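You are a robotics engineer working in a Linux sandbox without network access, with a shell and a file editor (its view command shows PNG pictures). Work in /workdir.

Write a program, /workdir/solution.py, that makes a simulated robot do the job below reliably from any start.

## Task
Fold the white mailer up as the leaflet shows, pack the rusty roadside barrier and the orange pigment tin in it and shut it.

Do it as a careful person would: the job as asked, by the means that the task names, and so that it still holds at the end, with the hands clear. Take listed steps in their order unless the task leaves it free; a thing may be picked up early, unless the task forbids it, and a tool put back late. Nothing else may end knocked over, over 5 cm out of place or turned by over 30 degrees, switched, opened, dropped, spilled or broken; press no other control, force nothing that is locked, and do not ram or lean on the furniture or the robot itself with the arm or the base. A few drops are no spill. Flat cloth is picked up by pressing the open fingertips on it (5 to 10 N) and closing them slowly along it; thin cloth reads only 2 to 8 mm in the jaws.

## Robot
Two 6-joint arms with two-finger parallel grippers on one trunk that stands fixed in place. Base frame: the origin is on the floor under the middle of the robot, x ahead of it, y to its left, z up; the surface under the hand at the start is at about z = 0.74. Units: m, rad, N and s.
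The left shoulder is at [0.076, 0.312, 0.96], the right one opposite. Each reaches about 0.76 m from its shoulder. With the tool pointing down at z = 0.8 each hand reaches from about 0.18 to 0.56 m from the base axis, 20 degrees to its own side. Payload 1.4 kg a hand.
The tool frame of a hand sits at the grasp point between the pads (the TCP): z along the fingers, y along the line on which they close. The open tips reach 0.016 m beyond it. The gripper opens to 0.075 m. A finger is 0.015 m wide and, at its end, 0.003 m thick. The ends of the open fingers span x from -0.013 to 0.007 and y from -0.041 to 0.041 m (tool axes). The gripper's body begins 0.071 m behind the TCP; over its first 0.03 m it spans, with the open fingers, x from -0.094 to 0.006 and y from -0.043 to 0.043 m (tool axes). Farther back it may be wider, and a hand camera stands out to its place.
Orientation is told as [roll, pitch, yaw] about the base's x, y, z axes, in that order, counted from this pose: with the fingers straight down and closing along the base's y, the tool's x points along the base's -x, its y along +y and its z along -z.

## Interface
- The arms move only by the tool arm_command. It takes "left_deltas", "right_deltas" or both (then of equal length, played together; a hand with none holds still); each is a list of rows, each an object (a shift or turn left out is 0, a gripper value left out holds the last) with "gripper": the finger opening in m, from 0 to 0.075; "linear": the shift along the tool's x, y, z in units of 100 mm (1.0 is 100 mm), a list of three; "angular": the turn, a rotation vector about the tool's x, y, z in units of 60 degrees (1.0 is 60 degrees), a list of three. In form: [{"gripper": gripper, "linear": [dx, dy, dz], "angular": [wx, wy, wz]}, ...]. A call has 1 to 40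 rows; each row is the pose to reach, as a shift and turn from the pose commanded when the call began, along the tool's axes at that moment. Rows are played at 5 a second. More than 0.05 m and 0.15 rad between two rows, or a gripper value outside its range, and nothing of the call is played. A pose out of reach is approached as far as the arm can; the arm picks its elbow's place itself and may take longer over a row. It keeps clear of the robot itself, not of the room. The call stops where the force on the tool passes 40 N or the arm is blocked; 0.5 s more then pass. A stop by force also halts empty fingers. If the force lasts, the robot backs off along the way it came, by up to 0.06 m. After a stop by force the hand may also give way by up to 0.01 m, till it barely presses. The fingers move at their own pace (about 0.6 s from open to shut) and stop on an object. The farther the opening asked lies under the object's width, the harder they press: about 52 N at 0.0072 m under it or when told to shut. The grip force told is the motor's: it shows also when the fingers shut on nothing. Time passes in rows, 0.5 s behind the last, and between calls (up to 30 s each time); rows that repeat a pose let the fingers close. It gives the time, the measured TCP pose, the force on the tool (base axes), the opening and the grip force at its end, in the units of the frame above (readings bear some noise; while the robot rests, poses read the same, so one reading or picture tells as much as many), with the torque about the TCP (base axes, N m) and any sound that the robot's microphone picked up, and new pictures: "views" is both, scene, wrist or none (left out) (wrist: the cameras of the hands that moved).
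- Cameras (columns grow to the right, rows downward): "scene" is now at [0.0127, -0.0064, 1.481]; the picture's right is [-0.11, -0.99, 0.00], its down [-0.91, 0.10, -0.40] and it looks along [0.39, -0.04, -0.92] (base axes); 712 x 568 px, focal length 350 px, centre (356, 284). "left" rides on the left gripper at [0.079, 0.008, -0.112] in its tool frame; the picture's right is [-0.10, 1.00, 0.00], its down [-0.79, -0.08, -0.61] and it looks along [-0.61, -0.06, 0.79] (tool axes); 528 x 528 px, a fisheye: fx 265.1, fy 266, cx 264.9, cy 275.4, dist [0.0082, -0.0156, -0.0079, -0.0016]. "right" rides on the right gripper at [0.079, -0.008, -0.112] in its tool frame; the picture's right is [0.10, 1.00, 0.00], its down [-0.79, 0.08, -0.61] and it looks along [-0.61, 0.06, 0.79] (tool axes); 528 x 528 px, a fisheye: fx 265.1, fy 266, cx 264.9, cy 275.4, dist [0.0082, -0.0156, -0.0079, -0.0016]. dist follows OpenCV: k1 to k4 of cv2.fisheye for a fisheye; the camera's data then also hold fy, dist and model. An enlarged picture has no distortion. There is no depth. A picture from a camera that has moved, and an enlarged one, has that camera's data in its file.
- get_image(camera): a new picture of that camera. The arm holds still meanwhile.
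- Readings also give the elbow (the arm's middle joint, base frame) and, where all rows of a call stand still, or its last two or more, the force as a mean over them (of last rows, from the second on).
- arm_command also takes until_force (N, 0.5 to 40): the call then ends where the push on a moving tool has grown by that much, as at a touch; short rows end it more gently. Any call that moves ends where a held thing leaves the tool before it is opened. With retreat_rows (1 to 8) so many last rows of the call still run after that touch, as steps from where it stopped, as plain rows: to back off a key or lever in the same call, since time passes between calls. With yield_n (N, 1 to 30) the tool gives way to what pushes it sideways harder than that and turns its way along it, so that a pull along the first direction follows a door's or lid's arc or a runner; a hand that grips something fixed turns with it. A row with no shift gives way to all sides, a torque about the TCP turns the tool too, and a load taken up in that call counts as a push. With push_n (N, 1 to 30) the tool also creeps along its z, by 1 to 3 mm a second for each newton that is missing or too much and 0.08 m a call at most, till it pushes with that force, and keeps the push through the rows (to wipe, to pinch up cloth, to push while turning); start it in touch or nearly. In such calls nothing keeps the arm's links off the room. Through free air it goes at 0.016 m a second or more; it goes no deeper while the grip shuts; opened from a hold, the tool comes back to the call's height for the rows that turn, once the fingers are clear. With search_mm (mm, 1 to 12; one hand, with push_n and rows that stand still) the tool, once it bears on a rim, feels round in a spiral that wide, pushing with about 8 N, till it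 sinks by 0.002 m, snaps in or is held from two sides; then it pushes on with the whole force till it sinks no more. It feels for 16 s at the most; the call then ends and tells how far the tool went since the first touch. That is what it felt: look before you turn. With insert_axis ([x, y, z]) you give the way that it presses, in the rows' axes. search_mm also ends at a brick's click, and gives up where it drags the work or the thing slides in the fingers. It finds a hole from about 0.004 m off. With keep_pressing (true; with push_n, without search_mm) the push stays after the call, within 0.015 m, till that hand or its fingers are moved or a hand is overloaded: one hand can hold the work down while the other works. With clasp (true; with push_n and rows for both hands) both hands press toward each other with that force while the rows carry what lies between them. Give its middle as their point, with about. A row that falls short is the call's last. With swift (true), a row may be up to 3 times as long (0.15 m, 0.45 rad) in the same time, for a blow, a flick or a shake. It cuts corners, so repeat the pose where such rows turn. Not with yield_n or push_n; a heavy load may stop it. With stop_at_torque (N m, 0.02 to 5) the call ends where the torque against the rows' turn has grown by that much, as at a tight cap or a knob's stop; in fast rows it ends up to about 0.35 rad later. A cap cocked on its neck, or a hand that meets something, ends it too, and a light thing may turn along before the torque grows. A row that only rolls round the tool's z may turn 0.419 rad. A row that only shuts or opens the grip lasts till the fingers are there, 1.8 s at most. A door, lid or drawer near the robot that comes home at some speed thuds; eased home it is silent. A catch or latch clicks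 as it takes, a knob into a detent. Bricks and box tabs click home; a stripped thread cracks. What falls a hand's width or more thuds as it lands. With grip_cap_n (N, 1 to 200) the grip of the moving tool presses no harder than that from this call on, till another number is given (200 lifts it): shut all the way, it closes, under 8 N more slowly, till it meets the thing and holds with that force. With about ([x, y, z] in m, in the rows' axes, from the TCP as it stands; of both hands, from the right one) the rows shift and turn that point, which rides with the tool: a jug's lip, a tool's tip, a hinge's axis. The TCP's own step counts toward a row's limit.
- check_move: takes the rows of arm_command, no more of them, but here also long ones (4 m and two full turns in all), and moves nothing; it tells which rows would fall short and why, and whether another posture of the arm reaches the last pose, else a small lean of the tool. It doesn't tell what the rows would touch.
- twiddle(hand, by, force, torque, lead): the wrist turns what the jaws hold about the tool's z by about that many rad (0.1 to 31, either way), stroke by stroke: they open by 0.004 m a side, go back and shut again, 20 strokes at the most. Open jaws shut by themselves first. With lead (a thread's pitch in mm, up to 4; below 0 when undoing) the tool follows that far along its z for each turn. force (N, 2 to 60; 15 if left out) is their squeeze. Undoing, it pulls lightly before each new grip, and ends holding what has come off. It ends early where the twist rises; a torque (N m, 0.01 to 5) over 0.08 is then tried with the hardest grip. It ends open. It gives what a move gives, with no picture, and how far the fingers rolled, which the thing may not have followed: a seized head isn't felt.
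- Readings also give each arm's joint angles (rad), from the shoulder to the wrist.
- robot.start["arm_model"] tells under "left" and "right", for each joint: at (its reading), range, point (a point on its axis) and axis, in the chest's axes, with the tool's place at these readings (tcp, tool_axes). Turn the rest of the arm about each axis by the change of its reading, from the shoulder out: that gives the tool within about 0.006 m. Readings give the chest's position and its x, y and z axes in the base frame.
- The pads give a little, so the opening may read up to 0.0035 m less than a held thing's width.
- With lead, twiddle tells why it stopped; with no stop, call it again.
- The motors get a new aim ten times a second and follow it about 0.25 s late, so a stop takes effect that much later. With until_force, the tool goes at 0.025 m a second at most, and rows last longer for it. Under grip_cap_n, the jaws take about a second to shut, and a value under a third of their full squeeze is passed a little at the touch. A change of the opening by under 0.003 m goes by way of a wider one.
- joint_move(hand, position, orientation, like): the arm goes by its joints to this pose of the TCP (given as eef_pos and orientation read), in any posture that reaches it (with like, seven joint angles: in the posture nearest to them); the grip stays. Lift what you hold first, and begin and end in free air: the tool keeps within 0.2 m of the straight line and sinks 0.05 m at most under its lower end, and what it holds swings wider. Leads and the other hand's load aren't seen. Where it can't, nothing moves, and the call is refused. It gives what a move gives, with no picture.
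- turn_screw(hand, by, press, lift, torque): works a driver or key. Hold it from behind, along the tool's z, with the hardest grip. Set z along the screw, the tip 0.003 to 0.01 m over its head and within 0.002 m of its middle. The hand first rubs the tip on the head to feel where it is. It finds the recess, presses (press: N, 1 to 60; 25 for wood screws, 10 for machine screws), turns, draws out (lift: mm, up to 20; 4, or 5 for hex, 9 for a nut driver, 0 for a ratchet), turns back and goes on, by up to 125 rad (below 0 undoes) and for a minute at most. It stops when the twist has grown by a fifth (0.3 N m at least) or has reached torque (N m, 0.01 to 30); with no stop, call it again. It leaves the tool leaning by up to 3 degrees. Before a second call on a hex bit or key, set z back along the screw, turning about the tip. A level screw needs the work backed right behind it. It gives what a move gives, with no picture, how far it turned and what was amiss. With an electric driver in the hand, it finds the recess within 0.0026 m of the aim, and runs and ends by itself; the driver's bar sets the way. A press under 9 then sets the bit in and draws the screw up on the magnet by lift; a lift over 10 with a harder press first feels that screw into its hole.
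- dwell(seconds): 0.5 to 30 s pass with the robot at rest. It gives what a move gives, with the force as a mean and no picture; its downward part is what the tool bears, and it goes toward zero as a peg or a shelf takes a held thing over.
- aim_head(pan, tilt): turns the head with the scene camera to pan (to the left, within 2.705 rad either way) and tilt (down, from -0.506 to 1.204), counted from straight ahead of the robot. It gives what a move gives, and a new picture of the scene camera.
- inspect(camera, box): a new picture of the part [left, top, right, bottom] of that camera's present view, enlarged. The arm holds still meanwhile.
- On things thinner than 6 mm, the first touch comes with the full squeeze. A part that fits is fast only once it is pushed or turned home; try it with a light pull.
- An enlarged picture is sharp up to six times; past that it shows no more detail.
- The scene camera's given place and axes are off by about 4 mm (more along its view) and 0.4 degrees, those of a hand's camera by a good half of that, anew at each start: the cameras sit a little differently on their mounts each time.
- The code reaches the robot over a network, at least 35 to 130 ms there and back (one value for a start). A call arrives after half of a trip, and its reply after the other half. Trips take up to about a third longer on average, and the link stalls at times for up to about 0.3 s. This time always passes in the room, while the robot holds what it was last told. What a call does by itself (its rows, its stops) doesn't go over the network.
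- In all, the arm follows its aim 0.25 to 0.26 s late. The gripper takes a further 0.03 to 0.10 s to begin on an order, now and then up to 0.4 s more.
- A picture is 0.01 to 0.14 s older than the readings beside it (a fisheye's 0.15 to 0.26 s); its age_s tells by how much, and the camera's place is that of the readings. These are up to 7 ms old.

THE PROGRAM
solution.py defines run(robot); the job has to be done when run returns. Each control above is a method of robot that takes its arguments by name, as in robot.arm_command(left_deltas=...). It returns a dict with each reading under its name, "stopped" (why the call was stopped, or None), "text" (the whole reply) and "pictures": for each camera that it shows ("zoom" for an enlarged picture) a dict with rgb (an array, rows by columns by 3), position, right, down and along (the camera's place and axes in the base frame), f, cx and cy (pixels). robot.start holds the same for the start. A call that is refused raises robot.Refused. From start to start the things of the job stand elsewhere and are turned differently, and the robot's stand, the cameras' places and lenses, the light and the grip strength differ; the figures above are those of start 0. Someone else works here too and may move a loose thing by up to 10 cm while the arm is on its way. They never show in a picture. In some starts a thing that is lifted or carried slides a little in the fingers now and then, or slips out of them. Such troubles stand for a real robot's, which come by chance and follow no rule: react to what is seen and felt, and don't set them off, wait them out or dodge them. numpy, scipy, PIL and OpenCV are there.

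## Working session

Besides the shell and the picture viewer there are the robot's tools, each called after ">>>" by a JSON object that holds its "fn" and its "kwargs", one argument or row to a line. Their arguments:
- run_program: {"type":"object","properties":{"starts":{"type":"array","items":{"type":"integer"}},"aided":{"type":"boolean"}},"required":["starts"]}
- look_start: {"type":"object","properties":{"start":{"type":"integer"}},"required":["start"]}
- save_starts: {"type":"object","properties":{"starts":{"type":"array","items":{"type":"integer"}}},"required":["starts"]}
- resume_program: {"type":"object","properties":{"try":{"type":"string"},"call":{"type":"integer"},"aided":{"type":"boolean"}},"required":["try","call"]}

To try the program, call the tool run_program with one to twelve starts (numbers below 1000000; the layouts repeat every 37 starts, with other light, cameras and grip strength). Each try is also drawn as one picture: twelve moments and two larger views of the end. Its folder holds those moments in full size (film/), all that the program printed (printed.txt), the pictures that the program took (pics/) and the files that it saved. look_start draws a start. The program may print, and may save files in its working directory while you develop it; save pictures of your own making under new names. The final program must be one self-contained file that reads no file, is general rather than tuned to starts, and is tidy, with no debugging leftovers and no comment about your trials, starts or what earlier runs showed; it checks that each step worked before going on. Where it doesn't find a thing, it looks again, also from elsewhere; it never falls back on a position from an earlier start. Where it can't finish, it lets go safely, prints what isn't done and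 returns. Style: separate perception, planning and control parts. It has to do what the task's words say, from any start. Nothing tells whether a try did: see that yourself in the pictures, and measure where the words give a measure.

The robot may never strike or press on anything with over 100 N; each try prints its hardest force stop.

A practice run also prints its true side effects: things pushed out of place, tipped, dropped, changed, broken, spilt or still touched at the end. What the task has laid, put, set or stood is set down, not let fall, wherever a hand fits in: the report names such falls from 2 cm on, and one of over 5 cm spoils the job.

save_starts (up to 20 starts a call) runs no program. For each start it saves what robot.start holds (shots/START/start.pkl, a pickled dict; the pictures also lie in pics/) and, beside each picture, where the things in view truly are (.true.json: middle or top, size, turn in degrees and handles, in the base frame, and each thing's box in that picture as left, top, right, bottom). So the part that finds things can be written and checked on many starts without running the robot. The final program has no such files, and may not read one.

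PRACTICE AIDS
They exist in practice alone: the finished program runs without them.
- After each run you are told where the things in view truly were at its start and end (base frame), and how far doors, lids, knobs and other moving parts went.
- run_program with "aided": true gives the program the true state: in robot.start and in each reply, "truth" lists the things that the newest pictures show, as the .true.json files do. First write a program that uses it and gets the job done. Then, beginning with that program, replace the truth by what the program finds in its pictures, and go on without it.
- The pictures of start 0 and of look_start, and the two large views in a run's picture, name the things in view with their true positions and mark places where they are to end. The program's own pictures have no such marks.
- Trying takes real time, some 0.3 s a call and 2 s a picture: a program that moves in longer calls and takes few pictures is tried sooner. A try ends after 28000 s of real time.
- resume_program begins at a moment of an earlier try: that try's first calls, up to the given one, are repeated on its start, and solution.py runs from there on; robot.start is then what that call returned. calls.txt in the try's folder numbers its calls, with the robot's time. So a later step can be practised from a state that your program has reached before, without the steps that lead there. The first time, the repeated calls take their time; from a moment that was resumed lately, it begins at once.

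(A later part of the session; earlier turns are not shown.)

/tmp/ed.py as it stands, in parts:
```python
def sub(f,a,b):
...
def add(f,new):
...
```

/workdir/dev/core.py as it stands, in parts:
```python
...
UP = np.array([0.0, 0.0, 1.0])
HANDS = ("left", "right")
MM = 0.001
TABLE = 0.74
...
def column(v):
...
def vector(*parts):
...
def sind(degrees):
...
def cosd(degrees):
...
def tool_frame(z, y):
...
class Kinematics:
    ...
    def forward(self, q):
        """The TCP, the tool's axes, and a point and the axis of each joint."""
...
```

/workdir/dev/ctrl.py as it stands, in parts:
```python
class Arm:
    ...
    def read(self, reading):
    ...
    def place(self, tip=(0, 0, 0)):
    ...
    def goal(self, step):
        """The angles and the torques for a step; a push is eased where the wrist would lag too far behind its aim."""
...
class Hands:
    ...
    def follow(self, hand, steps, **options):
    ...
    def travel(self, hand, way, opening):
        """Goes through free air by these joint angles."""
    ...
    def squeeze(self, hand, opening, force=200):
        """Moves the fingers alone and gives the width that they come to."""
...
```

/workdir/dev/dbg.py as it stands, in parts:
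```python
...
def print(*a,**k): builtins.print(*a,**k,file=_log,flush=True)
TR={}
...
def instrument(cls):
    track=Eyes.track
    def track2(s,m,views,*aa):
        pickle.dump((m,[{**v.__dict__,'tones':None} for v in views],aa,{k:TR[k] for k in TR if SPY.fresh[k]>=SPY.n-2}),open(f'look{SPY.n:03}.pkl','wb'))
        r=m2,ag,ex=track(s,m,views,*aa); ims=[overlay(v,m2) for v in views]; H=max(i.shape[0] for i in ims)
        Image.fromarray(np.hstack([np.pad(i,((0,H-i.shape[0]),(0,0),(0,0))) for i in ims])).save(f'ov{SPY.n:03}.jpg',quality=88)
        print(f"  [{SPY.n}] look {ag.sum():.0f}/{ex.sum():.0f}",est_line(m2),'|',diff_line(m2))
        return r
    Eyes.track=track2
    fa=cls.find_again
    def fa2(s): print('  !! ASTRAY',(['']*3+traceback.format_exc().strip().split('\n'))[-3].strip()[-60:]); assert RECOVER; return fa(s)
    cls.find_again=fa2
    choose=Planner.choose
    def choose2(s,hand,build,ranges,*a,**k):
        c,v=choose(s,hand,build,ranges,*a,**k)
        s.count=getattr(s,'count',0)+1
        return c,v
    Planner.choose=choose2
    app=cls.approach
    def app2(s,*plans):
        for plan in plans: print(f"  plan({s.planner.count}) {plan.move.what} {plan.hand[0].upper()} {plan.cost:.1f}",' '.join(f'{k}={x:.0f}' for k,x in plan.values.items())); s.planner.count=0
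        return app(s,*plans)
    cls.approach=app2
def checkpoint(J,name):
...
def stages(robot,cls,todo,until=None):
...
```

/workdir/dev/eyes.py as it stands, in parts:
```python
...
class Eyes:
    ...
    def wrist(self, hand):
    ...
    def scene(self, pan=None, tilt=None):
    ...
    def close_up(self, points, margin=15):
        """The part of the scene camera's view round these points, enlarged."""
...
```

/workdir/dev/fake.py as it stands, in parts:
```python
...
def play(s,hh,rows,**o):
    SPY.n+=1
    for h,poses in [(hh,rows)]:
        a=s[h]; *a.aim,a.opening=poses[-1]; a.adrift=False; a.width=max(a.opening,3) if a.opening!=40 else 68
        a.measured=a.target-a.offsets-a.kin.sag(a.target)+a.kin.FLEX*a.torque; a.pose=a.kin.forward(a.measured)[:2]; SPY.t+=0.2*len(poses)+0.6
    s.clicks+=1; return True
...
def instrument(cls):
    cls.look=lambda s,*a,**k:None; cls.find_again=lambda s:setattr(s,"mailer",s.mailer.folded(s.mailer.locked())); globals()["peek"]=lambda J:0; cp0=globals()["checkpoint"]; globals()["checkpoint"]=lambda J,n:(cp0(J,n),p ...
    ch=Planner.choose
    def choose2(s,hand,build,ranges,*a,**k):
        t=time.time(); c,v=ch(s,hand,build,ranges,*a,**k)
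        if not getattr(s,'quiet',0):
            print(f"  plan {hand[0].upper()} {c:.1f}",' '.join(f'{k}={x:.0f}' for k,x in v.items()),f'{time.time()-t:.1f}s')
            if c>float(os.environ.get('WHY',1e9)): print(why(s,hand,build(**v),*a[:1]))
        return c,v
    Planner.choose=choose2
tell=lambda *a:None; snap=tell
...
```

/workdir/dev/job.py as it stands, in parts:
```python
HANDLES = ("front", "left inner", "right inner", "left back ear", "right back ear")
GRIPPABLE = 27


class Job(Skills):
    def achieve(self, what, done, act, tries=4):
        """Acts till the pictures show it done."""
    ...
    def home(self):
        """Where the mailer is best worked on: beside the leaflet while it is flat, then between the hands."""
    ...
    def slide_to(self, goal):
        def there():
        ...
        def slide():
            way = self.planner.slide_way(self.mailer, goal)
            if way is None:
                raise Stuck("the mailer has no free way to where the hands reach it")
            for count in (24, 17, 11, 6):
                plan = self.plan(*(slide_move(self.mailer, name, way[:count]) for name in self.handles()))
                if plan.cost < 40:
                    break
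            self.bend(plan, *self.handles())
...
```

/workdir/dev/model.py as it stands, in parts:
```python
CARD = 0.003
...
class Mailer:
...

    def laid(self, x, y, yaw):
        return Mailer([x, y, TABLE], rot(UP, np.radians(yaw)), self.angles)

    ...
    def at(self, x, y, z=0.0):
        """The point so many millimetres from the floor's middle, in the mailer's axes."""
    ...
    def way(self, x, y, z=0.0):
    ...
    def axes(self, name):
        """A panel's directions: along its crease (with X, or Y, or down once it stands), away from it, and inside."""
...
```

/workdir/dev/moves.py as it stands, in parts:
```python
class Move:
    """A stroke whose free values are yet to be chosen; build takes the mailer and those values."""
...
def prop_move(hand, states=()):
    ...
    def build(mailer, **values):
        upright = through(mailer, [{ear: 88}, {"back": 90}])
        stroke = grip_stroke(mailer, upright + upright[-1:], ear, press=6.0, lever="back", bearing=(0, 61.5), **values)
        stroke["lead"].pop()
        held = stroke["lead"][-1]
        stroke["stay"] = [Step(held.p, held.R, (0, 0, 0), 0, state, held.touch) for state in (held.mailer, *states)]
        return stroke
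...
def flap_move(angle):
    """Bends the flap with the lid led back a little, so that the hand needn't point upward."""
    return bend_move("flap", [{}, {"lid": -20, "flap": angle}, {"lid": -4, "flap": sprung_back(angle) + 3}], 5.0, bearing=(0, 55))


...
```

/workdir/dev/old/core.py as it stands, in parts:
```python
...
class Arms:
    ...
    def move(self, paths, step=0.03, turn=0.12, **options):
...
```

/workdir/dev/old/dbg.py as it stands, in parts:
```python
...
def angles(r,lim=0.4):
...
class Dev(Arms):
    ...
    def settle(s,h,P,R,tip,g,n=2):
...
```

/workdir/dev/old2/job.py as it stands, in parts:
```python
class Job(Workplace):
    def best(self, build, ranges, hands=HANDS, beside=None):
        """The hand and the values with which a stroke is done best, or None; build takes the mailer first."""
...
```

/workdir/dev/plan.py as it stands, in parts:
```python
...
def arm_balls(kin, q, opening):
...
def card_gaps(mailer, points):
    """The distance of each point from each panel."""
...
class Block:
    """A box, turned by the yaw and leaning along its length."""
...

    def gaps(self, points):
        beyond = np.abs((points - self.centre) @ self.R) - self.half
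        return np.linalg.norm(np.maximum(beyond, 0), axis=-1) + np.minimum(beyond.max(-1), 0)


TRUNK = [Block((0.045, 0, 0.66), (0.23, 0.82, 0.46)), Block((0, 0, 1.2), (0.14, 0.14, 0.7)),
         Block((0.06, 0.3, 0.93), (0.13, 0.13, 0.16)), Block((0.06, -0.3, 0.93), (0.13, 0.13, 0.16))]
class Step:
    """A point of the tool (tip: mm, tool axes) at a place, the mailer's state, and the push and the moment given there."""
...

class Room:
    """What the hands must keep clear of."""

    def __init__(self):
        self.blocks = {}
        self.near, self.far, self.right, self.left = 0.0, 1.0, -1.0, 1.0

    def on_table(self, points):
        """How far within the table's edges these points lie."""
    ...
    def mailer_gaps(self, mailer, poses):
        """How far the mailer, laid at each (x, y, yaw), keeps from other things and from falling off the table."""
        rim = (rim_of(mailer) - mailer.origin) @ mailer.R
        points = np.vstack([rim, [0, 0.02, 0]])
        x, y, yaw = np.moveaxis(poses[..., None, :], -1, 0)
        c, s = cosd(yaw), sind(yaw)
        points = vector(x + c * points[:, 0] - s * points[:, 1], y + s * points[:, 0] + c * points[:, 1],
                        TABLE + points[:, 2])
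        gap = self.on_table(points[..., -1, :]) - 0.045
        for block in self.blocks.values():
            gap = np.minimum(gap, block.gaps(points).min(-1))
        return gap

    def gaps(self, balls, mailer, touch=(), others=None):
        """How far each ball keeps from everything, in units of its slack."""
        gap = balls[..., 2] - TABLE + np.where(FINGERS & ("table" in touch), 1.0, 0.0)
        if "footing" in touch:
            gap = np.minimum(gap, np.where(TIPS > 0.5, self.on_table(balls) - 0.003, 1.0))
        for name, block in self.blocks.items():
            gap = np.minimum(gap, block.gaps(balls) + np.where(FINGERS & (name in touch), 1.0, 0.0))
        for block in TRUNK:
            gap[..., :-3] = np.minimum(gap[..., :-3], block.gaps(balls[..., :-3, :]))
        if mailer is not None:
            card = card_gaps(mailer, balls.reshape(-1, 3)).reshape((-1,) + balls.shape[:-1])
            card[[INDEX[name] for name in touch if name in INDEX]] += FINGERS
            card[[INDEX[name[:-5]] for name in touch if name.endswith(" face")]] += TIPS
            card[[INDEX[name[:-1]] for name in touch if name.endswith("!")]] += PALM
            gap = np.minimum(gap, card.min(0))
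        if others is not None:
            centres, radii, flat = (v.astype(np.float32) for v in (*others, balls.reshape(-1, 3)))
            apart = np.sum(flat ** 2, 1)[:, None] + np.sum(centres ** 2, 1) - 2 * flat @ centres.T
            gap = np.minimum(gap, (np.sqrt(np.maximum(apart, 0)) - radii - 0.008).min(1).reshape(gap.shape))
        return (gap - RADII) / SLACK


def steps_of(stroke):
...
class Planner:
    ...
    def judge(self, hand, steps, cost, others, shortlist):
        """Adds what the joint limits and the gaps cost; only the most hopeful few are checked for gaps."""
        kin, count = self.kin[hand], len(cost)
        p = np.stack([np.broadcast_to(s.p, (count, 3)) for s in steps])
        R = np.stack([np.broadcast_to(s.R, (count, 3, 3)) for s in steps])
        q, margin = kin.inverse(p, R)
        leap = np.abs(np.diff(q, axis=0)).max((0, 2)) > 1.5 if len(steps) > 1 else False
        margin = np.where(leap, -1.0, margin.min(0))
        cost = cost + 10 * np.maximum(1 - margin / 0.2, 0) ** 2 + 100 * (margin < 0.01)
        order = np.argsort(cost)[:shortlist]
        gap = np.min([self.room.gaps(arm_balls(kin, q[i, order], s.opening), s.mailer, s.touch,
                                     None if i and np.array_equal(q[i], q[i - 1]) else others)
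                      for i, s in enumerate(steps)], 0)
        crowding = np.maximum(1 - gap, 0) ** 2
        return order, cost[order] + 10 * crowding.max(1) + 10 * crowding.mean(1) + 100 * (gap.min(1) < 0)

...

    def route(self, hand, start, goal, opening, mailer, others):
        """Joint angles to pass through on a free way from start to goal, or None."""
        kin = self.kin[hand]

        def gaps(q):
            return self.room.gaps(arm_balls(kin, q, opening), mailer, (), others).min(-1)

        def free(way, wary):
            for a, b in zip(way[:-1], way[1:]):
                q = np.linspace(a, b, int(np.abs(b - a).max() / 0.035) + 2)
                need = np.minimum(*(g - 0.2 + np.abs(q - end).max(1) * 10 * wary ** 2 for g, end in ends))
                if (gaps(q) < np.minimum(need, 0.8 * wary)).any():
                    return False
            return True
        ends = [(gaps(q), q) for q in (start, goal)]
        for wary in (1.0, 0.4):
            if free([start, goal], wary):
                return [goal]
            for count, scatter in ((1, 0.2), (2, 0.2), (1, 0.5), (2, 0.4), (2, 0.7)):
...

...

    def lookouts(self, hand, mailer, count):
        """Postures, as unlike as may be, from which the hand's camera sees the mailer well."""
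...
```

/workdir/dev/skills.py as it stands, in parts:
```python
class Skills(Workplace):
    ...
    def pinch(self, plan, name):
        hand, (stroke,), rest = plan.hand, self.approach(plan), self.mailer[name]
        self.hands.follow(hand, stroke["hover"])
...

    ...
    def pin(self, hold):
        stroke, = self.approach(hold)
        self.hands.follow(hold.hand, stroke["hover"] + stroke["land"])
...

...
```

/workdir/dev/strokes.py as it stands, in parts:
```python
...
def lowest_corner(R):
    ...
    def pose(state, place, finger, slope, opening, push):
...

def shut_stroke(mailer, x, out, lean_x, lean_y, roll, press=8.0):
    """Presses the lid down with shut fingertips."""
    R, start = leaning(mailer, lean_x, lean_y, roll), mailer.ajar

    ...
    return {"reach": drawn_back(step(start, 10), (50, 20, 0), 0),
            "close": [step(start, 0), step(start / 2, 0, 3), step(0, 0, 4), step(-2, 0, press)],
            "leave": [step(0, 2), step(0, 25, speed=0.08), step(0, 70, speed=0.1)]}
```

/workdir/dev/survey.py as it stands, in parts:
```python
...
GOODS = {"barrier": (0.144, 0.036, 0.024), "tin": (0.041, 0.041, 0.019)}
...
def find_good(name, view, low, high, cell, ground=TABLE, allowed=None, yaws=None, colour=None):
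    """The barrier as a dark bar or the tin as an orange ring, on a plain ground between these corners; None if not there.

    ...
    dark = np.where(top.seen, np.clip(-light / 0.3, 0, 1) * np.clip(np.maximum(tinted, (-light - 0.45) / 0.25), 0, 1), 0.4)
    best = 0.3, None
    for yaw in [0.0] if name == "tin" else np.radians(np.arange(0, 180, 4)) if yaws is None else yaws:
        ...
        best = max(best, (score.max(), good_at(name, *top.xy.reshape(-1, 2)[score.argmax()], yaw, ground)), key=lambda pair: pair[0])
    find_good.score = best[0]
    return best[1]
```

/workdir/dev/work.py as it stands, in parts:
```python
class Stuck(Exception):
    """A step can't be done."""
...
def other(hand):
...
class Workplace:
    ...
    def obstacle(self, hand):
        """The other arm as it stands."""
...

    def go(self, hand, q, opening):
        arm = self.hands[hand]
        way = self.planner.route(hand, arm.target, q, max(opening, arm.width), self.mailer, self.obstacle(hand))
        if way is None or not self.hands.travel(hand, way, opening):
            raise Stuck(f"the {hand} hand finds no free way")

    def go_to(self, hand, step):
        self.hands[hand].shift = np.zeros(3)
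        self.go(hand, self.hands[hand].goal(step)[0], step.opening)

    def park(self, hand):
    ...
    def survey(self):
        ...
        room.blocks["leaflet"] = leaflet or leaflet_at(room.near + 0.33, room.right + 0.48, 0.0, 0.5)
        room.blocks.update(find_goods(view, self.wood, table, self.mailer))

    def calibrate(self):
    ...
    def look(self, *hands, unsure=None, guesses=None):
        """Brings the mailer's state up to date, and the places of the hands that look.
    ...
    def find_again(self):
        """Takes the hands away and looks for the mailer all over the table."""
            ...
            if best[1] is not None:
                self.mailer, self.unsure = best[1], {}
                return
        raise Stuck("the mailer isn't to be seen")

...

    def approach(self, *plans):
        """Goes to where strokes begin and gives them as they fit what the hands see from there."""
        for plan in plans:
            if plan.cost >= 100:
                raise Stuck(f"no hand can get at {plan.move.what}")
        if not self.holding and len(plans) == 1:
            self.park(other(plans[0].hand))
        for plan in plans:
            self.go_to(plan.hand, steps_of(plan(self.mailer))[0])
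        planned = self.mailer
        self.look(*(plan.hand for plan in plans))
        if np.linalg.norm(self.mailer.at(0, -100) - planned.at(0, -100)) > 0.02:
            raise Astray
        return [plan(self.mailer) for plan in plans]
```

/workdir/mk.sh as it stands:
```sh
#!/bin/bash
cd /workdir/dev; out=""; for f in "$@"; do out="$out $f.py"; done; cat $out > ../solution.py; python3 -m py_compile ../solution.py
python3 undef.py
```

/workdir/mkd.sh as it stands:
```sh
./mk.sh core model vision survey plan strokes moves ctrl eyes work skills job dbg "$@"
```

View /workdir/pics/m.png

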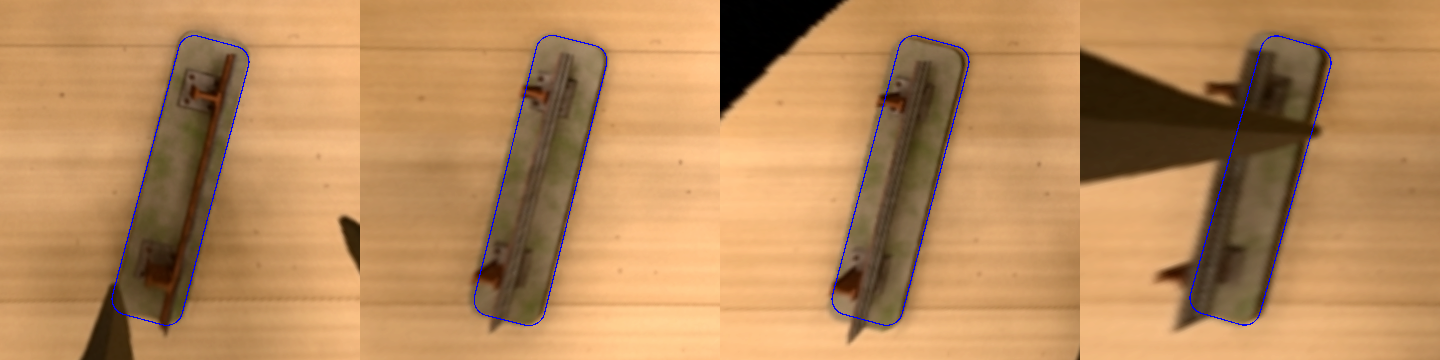

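```bash
cd /workdir && sed -n 13,56p dev/core.py && cat > /tmp/p.py <<'EOF'
from ed import *
sub('survey.py','    find_good.score = best[0]\n','')
sub('survey.py','best = 0.3, None','best = 0.27, None')
add('strokes.py','''

def carry_stroke(mailer, name, good, place, turn, end, lean, height, tip_back=0.0):
    """Takes one of the goods from above and sets it down at a place; turn and end are its headings in the hand.

    The hand leans along its pads all the while, and toward the mailer's front by tip_back at the end.
    """
    width, deep = GOODS[name][1] / MM, 4.0 * (name == "tin")

    def step(spot, heading, raised, opening, back=0.0, push=0.0, speed=0.08):
        ahead = vector(cosd(heading), sind(heading), 0)
        down = -UP - column(np.tan(np.radians(lean))) * ahead + column(np.tan(np.radians(back))) * mailer.way(0, 1)
        R = tool_frame(down, np.cross(UP, ahead))
        up = deep + raised + np.abs(R[..., 2, 1]) * width / 2
        return Step(spot + column(up) * UP * MM, R, vector(lowest_corner(R), 0, 16), opening, mailer,
                    (name, "table", "floor"), -push * UP, speed)
    source, held, wide = good.centre - good.half[2] * UP, width - 8, width + 24
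    lifted = step(source, turn, height, held)
    over = step(place, end, height, held, tip_back)
    return {"hover": [step(source, turn, max(height, 55), wide)],
            "reach": [step(source, turn, 14, wide), step(source, turn, 0, wide, push=3.0 * (deep == 0), speed=0.03)],
            "lift": [step(source, turn, 8, held, speed=0.03), lifted],
            "between": [step((source + place) / 2, (turn + end) / 2, 250, held)] * 0,
            "over": [over],
            "set": [step(place, end, 10, held, tip_back, speed=0.05), step(place, end, 0, held, tip_back, 1.5, 0.02)],
            "leave": [step(place, end, raised, width + 12, tip_back) for raised in (0, 25, max(height, 55))]}
''')
sub('strokes.py','''            "between": [step((source + place) / 2, (turn + end) / 2, 250, held)] * 0,
            "over": [over],''','''            "over": [step(place, end, height, held, tip_back)],''')
sub('strokes.py','''    lifted = step(source, turn, height, held)
    over = step(place, end, height, held, tip_back)
''','')
sub('strokes.py','speed=0.03), lifted],','speed=0.03), step(source, turn, height, held)],')
add('moves.py','''

def carry_move(room, name, place, heading, height, **ranges):
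    """Carries one of the goods to place(mailer, **values), the barrier so that it lies along heading(mailer)."""
    def build(mailer, turn, end, lean, tip_back=0.0, **values):
        good = room.blocks[name]
        if name == "barrier":
            turn, end = np.degrees(good.yaw) + 180 * (turn > 0), heading(mailer) + 180 * (end > 0)
        return carry_stroke(mailer, name, good, place(mailer, **values), turn, end, lean, height, tip_back)
    return Move("the " + name, build, HANDS[::-1], turn=(-180, 180), end=(-180, 180), lean=(-35, 35, 0, 15), **ranges)


def aside_move(room, name, pose):
    return carry_move(room, name, lambda mailer: np.r_[pose[:2], TABLE], lambda mailer: pose[2], 34)


PACKING = {"barrier": dict(x=(-1, 1), y=(17, 27, 23, 3), tip_back=(0, 20, 0, 12)),
           "tin": dict(x=(-35, 35, 0, 40), y=(-29, -22, -26, 2))}


def pack_move(room, name):
    return carry_move(room, name, lambda mailer, x, y: mailer.at(x, y, 3), lambda mailer: mailer.yaw, 88, **PACKING[name])
''')
sub('plan.py','''        leap = np.abs(np.diff(q, axis=0)).max((0, 2)) > 1.5 if len(steps) > 1 else False''','''        near = np.linalg.norm(np.diff(p, axis=0), axis=2) < 0.1
        leap = (near * np.abs(np.diff(q, axis=0)).max(2) > 1.5).any(0)''')
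sub('plan.py','''    def gaps(self, points):
        beyond''','''    def rim(self):
        """Points along its edges."""
        return self.centre + vector(*np.meshgrid(np.linspace(-1, 1, 7), (-1, 1), (-1, 1))).reshape(-1, 3) * self.half @ self.R.T

    def gaps(self, points):
        beyond''')
sub('plan.py','''    def gaps(self, balls, mailer, touch=(), others=None):''','''    def load_gaps(self, points, mailer):
        """How far the points of a carried thing keep from everything, in units of its slack."""
        gap = np.minimum(points[..., 2] - TABLE, card_gaps(mailer, points.reshape(-1, 3)).min(0).reshape(points.shape[:-1]) - 0.006)
        return np.min([gap] + [block.gaps(points) for block in (*self.blocks.values(), *TRUNK)], 0) / 0.008

    def gaps(self, balls, mailer, touch=(), others=None):''')
sub('plan.py','''    def route(self, hand, start, goal, opening, mailer, others):
        """Joint angles to pass through on a free way from start to goal, or None."""''','''    def route(self, hand, start, goal, opening, mailer, others, load=None):
        """Joint angles to pass through on a free way from start to goal, or None; load are points in the tool's axes."""''')
sub('plan.py','''            return self.room.gaps(arm_balls(kin, q, opening), mailer, (), others).min(-1)
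''','''            gap = self.room.gaps(arm_balls(kin, q, opening), mailer, (), others).min(-1)
            if load is None:
                return gap
            p, R = kin.forward(q)[:2]
            return np.minimum(gap, self.room.load_gaps(p[..., None, :] + load @ np.swapaxes(R, -1, -2), mailer).min(-1))
''')
sub('plan.py','''    def lookouts(self''','''    def spots(self, name, mailer, home):
        """Poses (x, y, yaw) at which one of the goods is much less in the way of the work than now, the best first."""
        room, good = self.room, self.room.blocks[name]
        now = np.r_[good.centre[:2], np.degrees(good.yaw)]
        poses = np.vstack([now, self.random.uniform((max(room.near, 0.24), room.right, -50), (0.56, room.right + 0.2, 50), (3000, 3))])
        points = turned_about(((good.rim() - good.centre) @ good.R)[::2] + good.half[2] * UP, poses)
        leeway = 0.05 * np.minimum(np.abs(points[..., 0] - home[0]) / 0.14, 1) ** 2
        cost = np.maximum(points[..., 1] - home[1] + 0.35 - leeway, 0).max(1) + 0.04 * np.linalg.norm(poses[:, :2] - now[:2], axis=1)
        gap = np.minimum(room.on_table(points) + 0.025, card_gaps(mailer, points.reshape(-1, 3)).min(0).reshape(len(poses), -1))
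        for block in [block for key, block in room.blocks.items() if key not in (name, "next table")]:
            gap = np.minimum(gap, block.gaps(points))
        better = np.flatnonzero((gap.min(1) > 0.037) & (cost < cost[0] - 0.02))
        return poses[better[np.argsort(cost[better])][:60:12]]

    def lookouts(self''')
sub('plan.py','''        points = np.vstack([rim, [0, 0.02, 0]])
        x, y, yaw = np.moveaxis(poses[..., None, :], -1, 0)
        c, s = cosd(yaw), sind(yaw)
        points = vector(x + c * points[:, 0] - s * points[:, 1], y + s * points[:, 0] + c * points[:, 1],
                        TABLE + points[:, 2])
''','''        points = turned_about(np.vstack([rim, [0, 0.02, 0]]), poses)
''')
sub('plan.py','class Room:','''def turned_about(points, poses):
    """Where the points of a thing are when it is laid on the table at each (x, y, yaw)."""
    x, y, yaw = np.moveaxis(poses[..., None, :], -1, 0)
    c, s = cosd(yaw), sind(yaw)
    return vector(x + c * points[:, 0] - s * points[:, 1], y + s * points[:, 0] + c * points[:, 1], TABLE + points[:, 2])


class Room:''')
sub('work.py','''    def go(self, hand, q, opening):''','''    def go(self, hand, q, opening, load=None):''')
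sub('work.py','self.mailer, self.obstacle(hand))','self.mailer, self.obstacle(hand), load)')
sub('work.py','''        if way is None or not self.hands.travel(hand, way, opening):
            raise Stuck(f"the {hand} hand finds no free way")
''','''        if way is None:
            raise Stuck(f"the {hand} hand finds no free way")
        if not self.hands.travel(hand, way, opening):
            raise Astray
''')
sub('work.py','''    def go_to(self, hand, step):
        self.hands[hand].shift = np.zeros(3)
        self.go(hand, self.hands[hand].goal(step)[0], step.opening)''','''    def go_to(self, hand, step, load=None):
        self.hands[hand].shift = np.zeros(3)
        self.go(hand, self.hands[hand].goal(step)[0], step.opening, load)''')
sub('work.py','''        room.blocks.update(find_goods(view, self.wood, table, self.mailer))
''','''        self.find_goods(GOODS)

    def spot(self, name, view, near, within):
        """One of the goods as a view shows it near this block, or None."""
        inside = self.mailer.encloses(near.centre)

        def allowed(xy):
            close = np.linalg.norm(xy - near.centre[:2], axis=-1) < within
            return close & (self.mailer.encloses(vector(xy[..., 0], xy[..., 1], TABLE)) | (not inside))
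        corners = near.centre[:2] - within - 0.09, near.centre[:2] + within + 0.09
        ground = TABLE + CARD * inside
        rough = find_good(name, view, *corners, 0.002, ground, allowed)
        return rough and find_good(name, view, *corners, 0.001, ground, allowed, rough.yaw + np.radians(np.arange(-3, 4)))

    def find_goods(self, names):
        """Looks for these goods all over the table, with the hands out of the way."""
        room = self.room
        low, high = np.array([room.near - 0.08, room.right - 0.08]), np.array([room.near + 0.45, room.left + 0.08])
        for name in names:
            for pan, tilt in ((0.0, 1.15), (-0.4, 1.1), (0.3, 1.2), (-0.2, 1.0)):
                found = find_good(name, self.eyes.scene(pan, tilt), low, high, 0.002, colour=self.wood,
                                  allowed=lambda xy: room.on_table(xy) > 0)
                found = found and self.spot(name, self.eyes.close_up(found.rim(), 40), found, 0.05)
                if found:
                    room.blocks[name] = found
                    break
            else:
                raise Stuck(f"the {name} isn't to be seen")
''')
sub('model.py','''    def laid(self''','''    def encloses(self, points, margin=0.0):
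        """Whether these points lie over the floor, by so many millimetres, with walls round them."""
        x, y, _ = np.moveaxis(np.abs((points - self.origin) @ self.R) / MM, -1, 0)
        return (x < 90 - margin) & (y < 60 - margin) & all(map(self.latched, HANDS))

    def laid(self''')
add('skills.py','''
    def carry(self, plan, name):
        """Takes one of the goods where the hand's camera shows it, and sets it down; Astray if it isn't held."""
        hand, arm, blocks, width = plan.hand, self.hands[plan.hand], self.room.blocks, GOODS[name][1] / MM
        self.set_out(plan)
        seen = self.spot(name, self.eyes.wrist(hand), blocks[name], 0.05)
        if seen is None or abs(np.sin(seen.yaw - blocks[name].yaw)) > 0.3:
            raise Astray
        blocks[name] = Block(seen.centre, GOODS[name], blocks[name].yaw + np.arcsin(np.sin(2 * (seen.yaw - blocks[name].yaw))) / 2)
        stroke, good = plan(self.mailer), blocks[name]
        print("  seen", good.centre, np.degrees(good.yaw))
        self.hands.follow(hand, stroke["hover"] + stroke["reach"][:1])
        self.hands.settle(hand)
        self.hands.follow(hand, stroke["reach"][1:])
        tell(self, hand, "at")
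        self.hands.squeeze(hand, stroke["lift"][0].opening, 25)
        tell(self, hand, "shut")
        p, R = arm.kin.forward(arm.angles())[:2]
        if abs(arm.width - width) > 5 or not self.hands.follow(hand, stroke["lift"]):
            raise Astray
        del blocks[name]
        try:
            self.go_to(hand, stroke["over"][0], (good.rim() - p) @ R)
        finally:
            blocks[name] = good
        if self.mailer.encloses(stroke["set"][-1].p):
            self.look(hand)
            stroke = plan(self.mailer)
        self.hands.follow(hand, stroke["over"] + stroke["set"][:1])
        self.hands.settle(hand)
        self.hands.follow(hand, stroke["set"][1:])
        tell(self, hand, "set")
        p1, R1 = arm.kin.forward(arm.angles())[:2]
        centre, heading = p1 + arm.shift + R1 @ R.T @ (good.centre - p), R1 @ R.T @ good.R[:, 0]
        blocks[name] = Block(centre, GOODS[name], np.arctan2(heading[1], heading[0]))
        self.hands.squeeze(hand, stroke["leave"][0].opening)
        self.hands.follow(hand, stroke["leave"])
        seen = self.spot(name, self.eyes.wrist(hand), blocks[name], 0.04)
        print("  left at", blocks[name].centre, seen and (seen.centre + arm.shift, np.degrees(seen.yaw)))
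        if seen is None:
            raise Astray
        blocks[name] = Block(seen.centre + arm.shift, GOODS[name], seen.yaw)
''')
sub('work.py','''    def approach(self, *plans):
        """Goes to where strokes begin and gives them as they fit what the hands see from there."""
        for plan in plans:
            if plan.cost >= 100:
                raise Stuck(f"no hand can get at {plan.move.what}")
        if not self.holding and len(plans) == 1:
            self.park(other(plans[0].hand))
        for plan in plans:
            self.go_to(plan.hand, steps_of(plan(self.mailer))[0])
        planned = self.mailer
        self.look(*(plan.hand for plan in plans))
        if np.linalg.norm(self.mailer.at(0, -100) - planned.at(0, -100)) > 0.02:
            raise Astray
        return [plan(self.mailer) for plan in plans]''','''    def set_out(self, plan):
        """Goes to where a stroke begins."""
        if plan.cost >= 100:
            raise Stuck(f"no hand can get at {plan.move.what}")
        if not self.holding:
            self.park(other(plan.hand))
        self.go_to(plan.hand, steps_of(plan(self.mailer))[0])

    def approach(self, plan):
        """Goes to where a stroke begins and gives it as it fits what the hand sees from there."""
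        self.set_out(plan)
        planned = self.mailer
        self.look(plan.hand)
        if np.linalg.norm(self.mailer.at(0, -100) - planned.at(0, -100)) > 0.02:
            raise Astray
        return plan(self.mailer)''')
import re
s=open('dev/skills.py').read().replace('(stroke,)','stroke').replace('stroke, = ','stroke = '); open('dev/skills.py','w').write(s)
sub('dbg.py','''    app=cls.approach''','''    app=cls.set_out''')
sub('dbg.py','cls.approach=app2','cls.set_out=app2')
add('job.py','''
    def clear_table(self):
        """Sets the goods aside where they would be in the way of the folding."""
        for name in (*GOODS, *GOODS):
            try:
                plans = (self.plan(aside_move(self.room, name, pose)) for pose in self.planner.spots(name, self.mailer, WORKING_PLACE))
                plan = next((plan for plan in plans if plan.cost < 15), None)
                if plan:
                    self.carry(plan, name)
            except Astray:
                self.find_again()

    def pack(self, name):
        def packed():
            return self.mailer.encloses(self.room.blocks[name].rim(), 5 if name == "barrier" else 0).all()
        self.achieve(f"the {name} isn't in the mailer", packed, lambda: self.carry(self.plan(pack_move(self.room, name)), name), 6)
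''')
sub('job.py','GRIPPABLE = 27','GRIPPABLE = 27\nWORKING_PLACE = (0.38, 0.08, -90)')
sub('work.py','''                self.mailer, self.unsure = best[1], {}
                return
''','''                self.mailer, self.unsure = best[1], {}
                return self.find_goods([name for name in GOODS if name in self.room.blocks])
''')
sub('strokes.py','''            "close": [step(start, 0), step(start / 2, 0, 3), step(0, 0, 4), step(-2, 0, press)],
            "leave": [step(0, 2),''','''            "close": [step(start, 0), step(start / 2 + 1, 0, press / 2), step(2, 0, press)],
            "leave": [step(2, 3),''')
sub('strokes.py','roll, press=8.0):\n    """Presses the lid','roll, press=1.5):\n    """Presses the lid')
sub('moves.py','{"lid": -20, "flap": angle}, {"lid": -4,','{"lid": -12, "flap": angle}, {"lid": -2,')
EOF
PYTHONPATH=dev python3 /tmp/p.py; cat > dev/e25.py <<'EOF'
EACH=False; RECOVER=True
def goods(J):
    print('  ',{k:(b.centre.round(3).tolist(),round(np.degrees(b.yaw))) for k,b in J.room.blocks.items() if k in GOODS},[(np.round(TR[k]['centre'],3).tolist(),TR[k]['yaw'],TR[k].get('tilt')) for k in ('rusty roadside barrier','orange pigment tin')])
def run(robot):
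    stages(robot,Job,[('slide2',0),('find',lambda J:(J.park('left'),J.park('right'),J.find_goods(GOODS),goods(J))),('aside',lambda J:(J.clear_table(),goods(J))),
      ('barrier',lambda J:(J.pack('barrier'),goods(J))),('tin',lambda J:(J.pack('tin'),goods(J)))])
EOF
sed -i 's/cls.look=lambda s,\*a,\*\*k:None;/cls.look=lambda s,*a,**k:None; cls.find_goods=lambda s,n:None; cls.spot=lambda s,n,v,near,w:near; Eyes.wrist=lambda s,h:None;/; s/a.width=max(a.opening,3) if a.opening!=40 else 68/a.width={40:68,28:36,33:41}.get(round(a.opening),max(a.opening,3))/' dev/fake.py
echo /workdir/runs/050_start2/cp_slide2.pkl > resume.txt; ./mkd.sh e25 && WHY=4 python3 dev/fake.py $(cat resume.txt) 2>&1 | cut -c1-220 | tail -40
```

```text
OPEN = 75.0


def unit(v):
    v = np.asarray(v, float)
    return v / np.linalg.norm(v, axis=-1, keepdims=True)


def column(v):
    return np.asarray(v, float)[..., None]


def vector(*parts):
    return np.stack(np.broadcast_arrays(*parts), -1).astype(float)


def sind(degrees):
    return np.sin(np.radians(degrees))


def cosd(degrees):
    return np.cos(np.radians(degrees))


def turned(R, v):
    return np.einsum("...ij,...j->...i", R, v)


def rot(axis, angle):
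    return cv2.Rodrigues(unit(axis) * float(angle))[0]


def rotvec(R):
    return Rotation.from_matrix(R).as_rotvec()


def from_rpy(rpy):
    return Rotation.from_euler("xyz", rpy).as_matrix() @ DOWN


def to_rpy(R):
    return Rotation.from_matrix(R @ DOWN).as_euler("xyz")


>> find
   {'barrier': ([0.411, -0.359, 0.752], 166), 'tin': ([0.404, -0.215, 0.749], 0)} [([0.4, -0.359, 0.752], 166.0, 0), ([0.401, -0.219, 0.749], 87.0, 0)]
== find call 463 t=7 real=0
front=86 back=87 lid=-4 Lfe=90 Lbe=90 Lwall=90 Ltop=90 Linner=90 Lwing=-4 Rfe=90 Rbe=90 Rwall=90 Rtop=90 Rinner=90 Rwing=-4 @396,2,-90
>> aside
  plan R 0.0 turn=-84 end=-45 lean=-0 0.7s
  seen [ 0.404 -0.215  0.749] 0.0
  left at [ 0.47  -0.286  0.75 ] (array([ 0.47 , -0.286,  0.75 ]), np.float64(39.349030870079446))
   {'barrier': ([0.411, -0.359, 0.752], 166), 'tin': ([0.47, -0.286, 0.75], 39)} [([0.4, -0.359, 0.752], 166.0, 0), ([0.401, -0.219, 0.749], 87.0, 0)]
== aside call 473 t=24 real=2
front=86 back=87 lid=-4 Lfe=90 Lbe=90 Lwall=90 Ltop=90 Linner=90 Lwing=-4 Rfe=90 Rbe=90 Rwall=90 Rtop=90 Rinner=90 Rwing=-4 @396,2,-90
>> barrier
  plan R 1.3 turn=37 end=24 lean=-5 x=-1 y=23 tip_back=13 1.5s
  seen [ 0.411 -0.359  0.752] 165.96376037597656
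  left at [0.416 0.003 0.759] (array([0.416, 0.003, 0.759]), np.float64(-90.65547781453373))
   {'tin': ([0.47, -0.286, 0.75], 39), 'barrier': ([0.416, 0.003, 0.759], -91)} [([0.4, -0.359, 0.752], 166.0, 0), ([0.401, -0.219, 0.749], 87.0, 0)]
== barrier call 483 t=45 real=5
front=86 back=87 lid=-4 Lfe=90 Lbe=90 Lwall=90 Ltop=90 Linner=90 Lwing=-4 Rfe=90 Rbe=90 Rwall=90 Rtop=90 Rinner=90 Rwing=-4 @396,2,-90
>> tin
  plan R 1.2 turn=13 end=-4 lean=-15 x=18 y=-26 1.1s
  seen [ 0.47  -0.286  0.75 ] 39.349030870079446
  left at [ 0.37  -0.016  0.753] (array([ 0.37 , -0.016,  0.753]), np.float64(22.62818214307125))
   {'barrier': ([0.416, 0.003, 0.759], -91), 'tin': ([0.37, -0.016, 0.753], 23)} [([0.4, -0.359, 0.752], 166.0, 0), ([0.401, -0.219, 0.749], 87.0, 0)]
== tin call 493 t=69 real=9
front=86 back=87 lid=-4 Lfe=90 Lbe=90 Lwall=90 Ltop=90 Linner=90 Lwing=-4 Rfe=90 Rbe=90 Rwall=90 Rtop=90 Rinner=90 Rwing=-4 @396,2,-90
```

```bash
cd /workdir && cat > dev/e26.py <<'EOF'
EACH=False; RECOVER=True
def goods(J):
    print('  ',{k:(b.centre.round(3).tolist(),round(np.degrees(b.yaw))) for k,b in J.room.blocks.items() if k in GOODS},[(np.round(TR[k]['centre'],3).tolist(),TR[k]['yaw'],TR[k].get('tilt')) for k in ('rusty roadside barrier','orange pigment tin')])
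def run(robot):
    stages(robot,Job,[('sur',sur),('cal',cal),('aside',lambda J:(J.clear_table(),goods(J)))])
EOF
./mkd.sh e26; cat last.sh
```

```text
#!/bin/bash
# last.sh [width] [tail]
cd /workdir; n=$(ls runs | tail -1 | cut -c1-3); for d in runs/${n}_*; do echo "### $d"; cat $d/log.txt $d/printed.txt | grep -vE '^ +[~^]+$' | sed -E -e 's/(L|R)(fe|be|wall|top|inner)=(9[01]|8[89]) //g' -e 's/; the commanded pose.*//' -e 's/\(the readings are.*//' | cut -c1-${1:-240} | tail -n ${2:-200}; done; date
```

>>> {"fn": "run_program", "kwargs": {
  "starts": [7,17],
  "aided": true
}}

```text
start 7: the program ran to its end; ended at 193 s after 80 calls; force stops 0; side effects: none; picture: runs/060_start7/film.png
truly, at the start (base frame, m): white mailer middle [0.291, 0.37, 0.741], turned -86.0 degrees; rusty roadside barrier middle [0.319, -0.105, 0.752], turned -80.0 degrees; white mailer inside top [0.295, 0.37, 0.743], turned -86.0 degrees; orange pigment tin middle [0.299, 0.043, 0.749], turned -137.0 degrees; green rag middle [0.277, -0.374, 0.761], its own corners [[0.282, -0.313, 0.742], [0.195, -0.349, 0.742], [0.352, -0.353, 0.764], [0.379, -0.362, 0.741]], 24% lying open; white mailer right outer wall middle [0.3, 0.239, 0.741], turned to 0.0 degrees (shut 90.0, open 0.0); white mailer right front ear middle [0.207, 0.241, 0.741], turned to -0.0 degrees (shut 90.0, open 0.0); white mailer right wall top middle [0.302, 0.203, 0.741], turned to 0.0 degrees (shut 90.0, open 0.0); orange t-shirt middle [0.522, -0.422, 0.784], its own corners (two of the hem, then the upper outer ends) [[0.428, -0.43, 0.743], [0.533, -0.403, 0.742], [0.442, -0.551, 0.752], [0.453, -0.363, 0.741]], the middle of its top edge [0.632, -0.454, 0.745], 12% lying open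; white mailer front wall middle [0.198, 0.364, 0.741], turned to 0.0 degrees (shut 90.0, open 0.0); white mailer right back ear middle [0.392, 0.253, 0.741], turned to 0.0 degrees (shut 90.0, open 0.0); white mailer right inner wall middle [0.304, 0.168, 0.741], turned to 0.0 degrees (shut 90.0, open 0.0); white mailer back wall middle [0.385, 0.375, 0.741], turned to -0.0 degrees (shut 90.0, open 0.0); white mailer left outer wall middle [0.283, 0.5, 0.741], turned to 0.0 degrees (shut 90.0, open 0.0); white mailer left front ear middle [0.191, 0.486, 0.741], turned to -0.0 degrees (shut 90.0, open 0.0); white mailer right lid wing middle [0.485, 0.27, 0.741], turned to 0.0 degrees (shut 90.0, open 0.0)
truly, at the end (base frame, m): white mailer middle [0.291, 0.37, 0.741], turned -86.0 degrees; rusty roadside barrier middle [0.299, -0.254, 0.752], turned 171.0 degrees; white mailer inside top [0.295, 0.37, 0.743], turned -86.0 degrees; orange pigment tin middle [0.425, -0.266, 0.749], turned 130.0 degrees; orange t-shirt middle [0.522, -0.422, 0.784], its own corners (two of the hem, then the upper outer ends) [[0.428, -0.43, 0.743], [0.533, -0.403, 0.742], [0.442, -0.551, 0.752], [0.453, -0.363, 0.741]], the middle of its top edge [0.632, -0.454, 0.745], 12% lying open; green rag middle [0.277, -0.374, 0.761], its own corners [[0.282, -0.313, 0.742], [0.195, -0.349, 0.742], [0.352, -0.353, 0.764], [0.379, -0.362, 0.741]], 24% lying open; white mailer left front ear middle [0.191, 0.486, 0.741], turned to -0.0 degrees (shut 90.0, open 0.0); mailer leaflet middle [0.611, -0.059, 0.873], turned -92.0 degrees; white mailer left wall top middle [0.281, 0.536, 0.741], turned to 0.0 degrees (shut 90.0, open 0.0); white mailer left inner wall middle [0.279, 0.571, 0.741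], turned to 0.0 degrees (shut 90.0, open 0.0); white mailer left outer wall middle [0.283, 0.5, 0.741], turned to 0.0 degrees (shut 90.0, open 0.0); white mailer front wall middle [0.198, 0.364, 0.741], turned to 0.0 degrees (shut 90.0, open 0.0); white mailer left back ear middle [0.376, 0.498, 0.741], turned to 0.0 degrees (shut 90.0, open 0.0); white mailer back wall middle [0.385, 0.375, 0.741], turned to -0.0 degrees (shut 90.0, open 0.0); white mailer left lid wing middle [0.471, 0.492, 0.741], turned to 0.0 degrees (shut 90.0, open 0.0); white mailer right front ear middle [0.207, 0.241, 0.741], turned to -0.0 degrees (shut 90.0, open 0.0)
truly, parts that move: white mailer right outer wall turns from 90 (shut) to 0 (open) degrees: 0 at the start, 0 to 0 on the way, 0 at the end; white mailer right front ear turns from 90 (shut) to 0 (open) degrees: -0 at the start, -0 to -0 on the way, -0 at the end; white mailer right wall top turns from 90 (shut) to 0 (open) degrees: 0 at the start, 0 to 0 on the way, 0 at the end; white mailer front wall turns from 90 (shut) to 0 (open) degrees: 0 at the start, 0 to 0 on the way, 0 at the end; white mailer right back ear turns from 90 (shut) to 0 (open) degrees: 0 at the start, 0 to 0 on the way, 0 at the end; white mailer right inner wall turns from 90 (shut) to 0 (open) degrees: 0 at the start, 0 to 0 on the way, 0 at the end; white mailer back wall turns from 90 (shut) to 0 (open) degrees: -0 at the start, -0 to -0 on the way, -0 at the end; white mailer left outer wall turns from 90 (shut) to 0 (open) degrees: 0 at the start, 0 to 0 on the way, 0 at the end

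start 17: the program ran to its end; ended at 137 s after 55 calls; force stops 0; side effects: none; picture: runs/060_start17/film.png
truly, at the start (base frame, m): white mailer middle [0.458, 0.187, 0.741], turned -72.0 degrees; rusty roadside barrier middle [0.498, -0.148, 0.752], turned -21.0 degrees; white mailer inside top [0.462, 0.188, 0.743], turned -72.0 degrees; orange pigment tin middle [0.359, -0.289, 0.749], turned -114.0 degrees; white mailer front wall middle [0.369, 0.159, 0.741], turned to 0.0 degrees (shut 90.0, open 0.0); white mailer left front ear middle [0.333, 0.276, 0.741], turned to -0.0 degrees (shut 90.0, open 0.0); white mailer left outer wall middle [0.419, 0.312, 0.741], turned to 0.0 degrees (shut 90.0, open 0.0); white mailer left wall top middle [0.408, 0.346, 0.741], turned to 0.0 degrees (shut 90.0, open 0.0); green rag middle [0.427, -0.474, 0.761], its own corners [[0.432, -0.413, 0.742], [0.345, -0.449, 0.742], [0.502, -0.453, 0.764], [0.529, -0.461, 0.741]], 24% lying open; white mailer right front ear middle [0.407, 0.042, 0.741], turned to -0.0 degrees (shut 90.0, open 0.0); white mailer left inner wall middle [0.397, 0.38, 0.741], turned to 0.0 degrees (shut 90.0, open 0.0); white mailer back wall middle [0.548, 0.215, 0.741], turned to -0.0 degrees (shut 90.0, open 0.0); white mailer left back ear middle [0.51, 0.332, 0.741], turned to 0.0 degrees (shut 90.0, open 0.0); white mailer right outer wall middle [0.498, 0.062, 0.741], turned to 0.0 degrees (shut 90.0, open 0.0); white mailer right wall top middle [0.509, 0.028, 0.741], turned to 0.0 degrees (shut 90.0, open 0.0); white mailer right back ear middle [0.584, 0.098, 0.741], turned to 0.0 degrees (shut 90.0, open 0.0)
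truly, at the end (base frame, m): white mailer middle [0.458, 0.187, 0.741], turned -72.0 degrees; rusty roadside barrier middle [0.504, -0.27, 0.752], turned 17.0 degrees; white mailer inside top [0.462, 0.188, 0.743], turned -72.0 degrees; orange pigment tin middle [0.359, -0.289, 0.749], turned -114.0 degrees; green rag middle [0.427, -0.474, 0.761], its own corners [[0.432, -0.413, 0.742], [0.345, -0.449, 0.742], [0.502, -0.453, 0.764], [0.529, -0.461, 0.741]], 24% lying open; white mailer right inner wall middle [0.52, -0.006, 0.741], turned to 0.0 degrees (shut 90.0, open 0.0); mailer leaflet middle [0.751, -0.112, 0.873], turned -95.0 degrees; orange t-shirt middle [0.672, -0.522, 0.784], its own corners (two of the hem, then the upper outer ends) [[0.578, -0.53, 0.743], [0.683, -0.503, 0.742], [0.592, -0.651, 0.752], [0.603, -0.463, 0.741]], the middle of its top edge [0.783, -0.554, 0.745], 12% lying open; white mailer right wall top middle [0.509, 0.028, 0.741], turned to 0.0 degrees (shut 90.0, open 0.0); white mailer right front ear middle [0.407, 0.042, 0.741], turned to -0.0 degrees (shut 90.0, open 0.0); white mailer right outer wall middle [0.498, 0.062, 0.741], turned to 0.0 degrees (shut 90.0, open 0.0); white mailer left inner wall middle [0.397, 0.38, 0.741], turned to 0.0 degrees (shut 90.0, open 0.0); white mailer right back ear middle [0.584, 0.098, 0.741], turned to 0.0 degrees (shut 90.0, open 0.0); white mailer left wall top middle [0.408, 0.346, 0.741], turned to 0.0 degrees (shut 90.0, open 0.0); white mailer left front ear middle [0.333, 0.276, 0.741], turned to -0.0 degrees (shut 90.0, open 0.0); white mailer left outer wall middle [0.419, 0.312, 0.741], turned to 0.0 degrees (shut 90.0, open 0.0)
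truly, parts that move: white mailer front wall turns from 90 (shut) to 0 (open) degrees: 0 at the start, 0 to 0 on the way, 0 at the end; white mailer left front ear turns from 90 (shut) to 0 (open) degrees: -0 at the start, -0 to -0 on the way, -0 at the end; white mailer left outer wall turns from 90 (shut) to 0 (open) degrees: 0 at the start, 0 to 0 on the way, 0 at the end; white mailer left wall top turns from 90 (shut) to 0 (open) degrees: 0 at the start, 0 to 0 on the way, 0 at the end; white mailer right front ear turns from 90 (shut) to 0 (open) degrees: -0 at the start, -0 to -0 on the way, -0 at the end; white mailer left inner wall turns from 90 (shut) to 0 (open) degrees: 0 at the start, 0 to 0 on the way, 0 at the end; white mailer back wall turns from 90 (shut) to 0 (open) degrees: -0 at the start, -0 to -0 on the way, -0 at the end; white mailer left back ear turns from 90 (shut) to 0 (open) degrees: 0 at the start, 0 to 0 on the way, 0 at the end
```

```bash
cd /workdir && for d in $(ls -d runs/* | tail -2); do echo "### $d"; cut -c1-220 $d/log.txt; done
```

```text
### runs/060_start17
>> sur
[ 0.31   0.895 -0.39   0.51 ]  @460,180,-72 {'next table': ([0.6, -0.72, 0.74], 0), 'leaflet': ([0.782, -0.145, 0.849], -5), 'barrier': ([0.497, -0.153, 0.752], 159), 'tin': ([0.36, -0.295, 0.75], 0)}
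== sur call 9 t=14 real=26
>> cal
12 sights [('left', array([1.2, 0.1, 0.2, 2.1, 0.5, 2.9]), array([ 0.9,  0.6, -1.9])), ('right', array([ 0.3, -0. ,  0.5, -0.6,  1.8, -0.9]), array([ 2.9,  1.2, -3.1]))] [-5.476  1.759  4.849  3.997  2.551 20.298]
  [37] look 463/464  @451,196,-71 | true:  458,187,-72
== cal call 37 t=110 real=174
>> aside
  plan(1) the barrier R 0.0 turn=48 end=-91 lean=-2
  seen [ 0.503 -0.144  0.752] 158.0
  [44] at R tip[340, -63, -2] err[0, -4, -2] w=59.8 F[0, -2, 4] |  @458,187,-72
  [45] shut R tip[340, -62, -2] err[0, -3, -2] w=35.3 F[0, -1, 3] |  @458,187,-72
  [52] set R tip[452, -90, 0] err[0, -2, 0] w=35.3 F[0, 0, 1] |  @458,187,-72
  left at [ 0.511 -0.258  0.754] (array([ 0.51 , -0.266,  0.752]), np.float64(14.999999999999998))
   {'tin': ([0.36, -0.295, 0.75], 0), 'barrier': ([0.51, -0.266, 0.752], 15)} [([0.504, -0.27, 0.752], 17.0, 0), ([0.359, -0.289, 0.749], -114.0, 0)]
== aside call 55 t=137 real=212
### runs/060_start7
>> sur
[ 0.2    0.75  -0.28   0.625]  @300,375,-84 {'next table': ([0.6, -0.61, 0.74], 0), 'leaflet': ([0.646, -0.054, 0.849], -2), 'barrier': ([0.32, -0.1, 0.752], 100), 'tin': ([0.302, 0.048, 0.75], 0)}
== sur call 9 t=14 real=25
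>> cal
12 sights [('left', array([2.5, 0.3, 0.4, 4. , 3.4, 0.5]), array([-1. , -0.1,  1. ])), ('right', array([ 3.4,  0.3,  0.2, -3.6, -0.7, -0. ]), array([-5.2,  0.4,  1.7]))] [-6.174 -2.711  1.754 -3.034  0.268 54.581]
  [37] look 392/395  @266,387,-83 | true:  291,370,-86
== cal call 37 t=116 real=189
>> aside
  plan(1) the barrier R 0.0 turn=-93 end=-40 lean=-0
  seen [ 0.319 -0.087  0.752] 104.0
  [42] at R tip[478, -9, -3] err[1, -5, -3] w=59.9 F[1, 1, 2] |  @291,370,-86
  [43] shut R tip[478, -7, -3] err[1, -2, -3] w=35.3 F[-1, 3, 2] |  @291,370,-86
  [50] set R tip[628, -33, -2] err[-1, -3, -2] w=35.3 F[1, 0, 2] |  @291,370,-86
  left at [ 0.309 -0.243  0.753] None
  !! ASTRAY File "solution.py", line 2099, in carry
  [56] look 392/394  @266,386,-83 | true:  291,370,-86
  plan(1) the tin R 0.0 turn=122 end=30 lean=-0
  seen [0.294 0.06  0.749] 0.0
  [71] at R tip[330, -12, 5] err[3, -1, 1] w=65.0 F[0, 0, 1] |  @291,370,-86
  [72] shut R tip[330, -14, 1] err[3, -2, -3] w=39.5 F[0, 1, 1] |  @291,370,-86
  [77] set R tip[648, 91, 0] err[0, -2, -4] w=39.5 F[0, 0, 1] |  @291,370,-86
  left at [ 0.437 -0.248  0.748] (array([ 0.434, -0.247,  0.749]), np.float64(0.0))
   {'barrier': ([0.305, -0.237, 0.752], 175), 'tin': ([0.434, -0.247, 0.75], 0)} [([0.299, -0.254, 0.752], 171.0, 0), ([0.425, -0.266, 0.749], 130.0, 0)]
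== aside call 80 t=193 real=301
```

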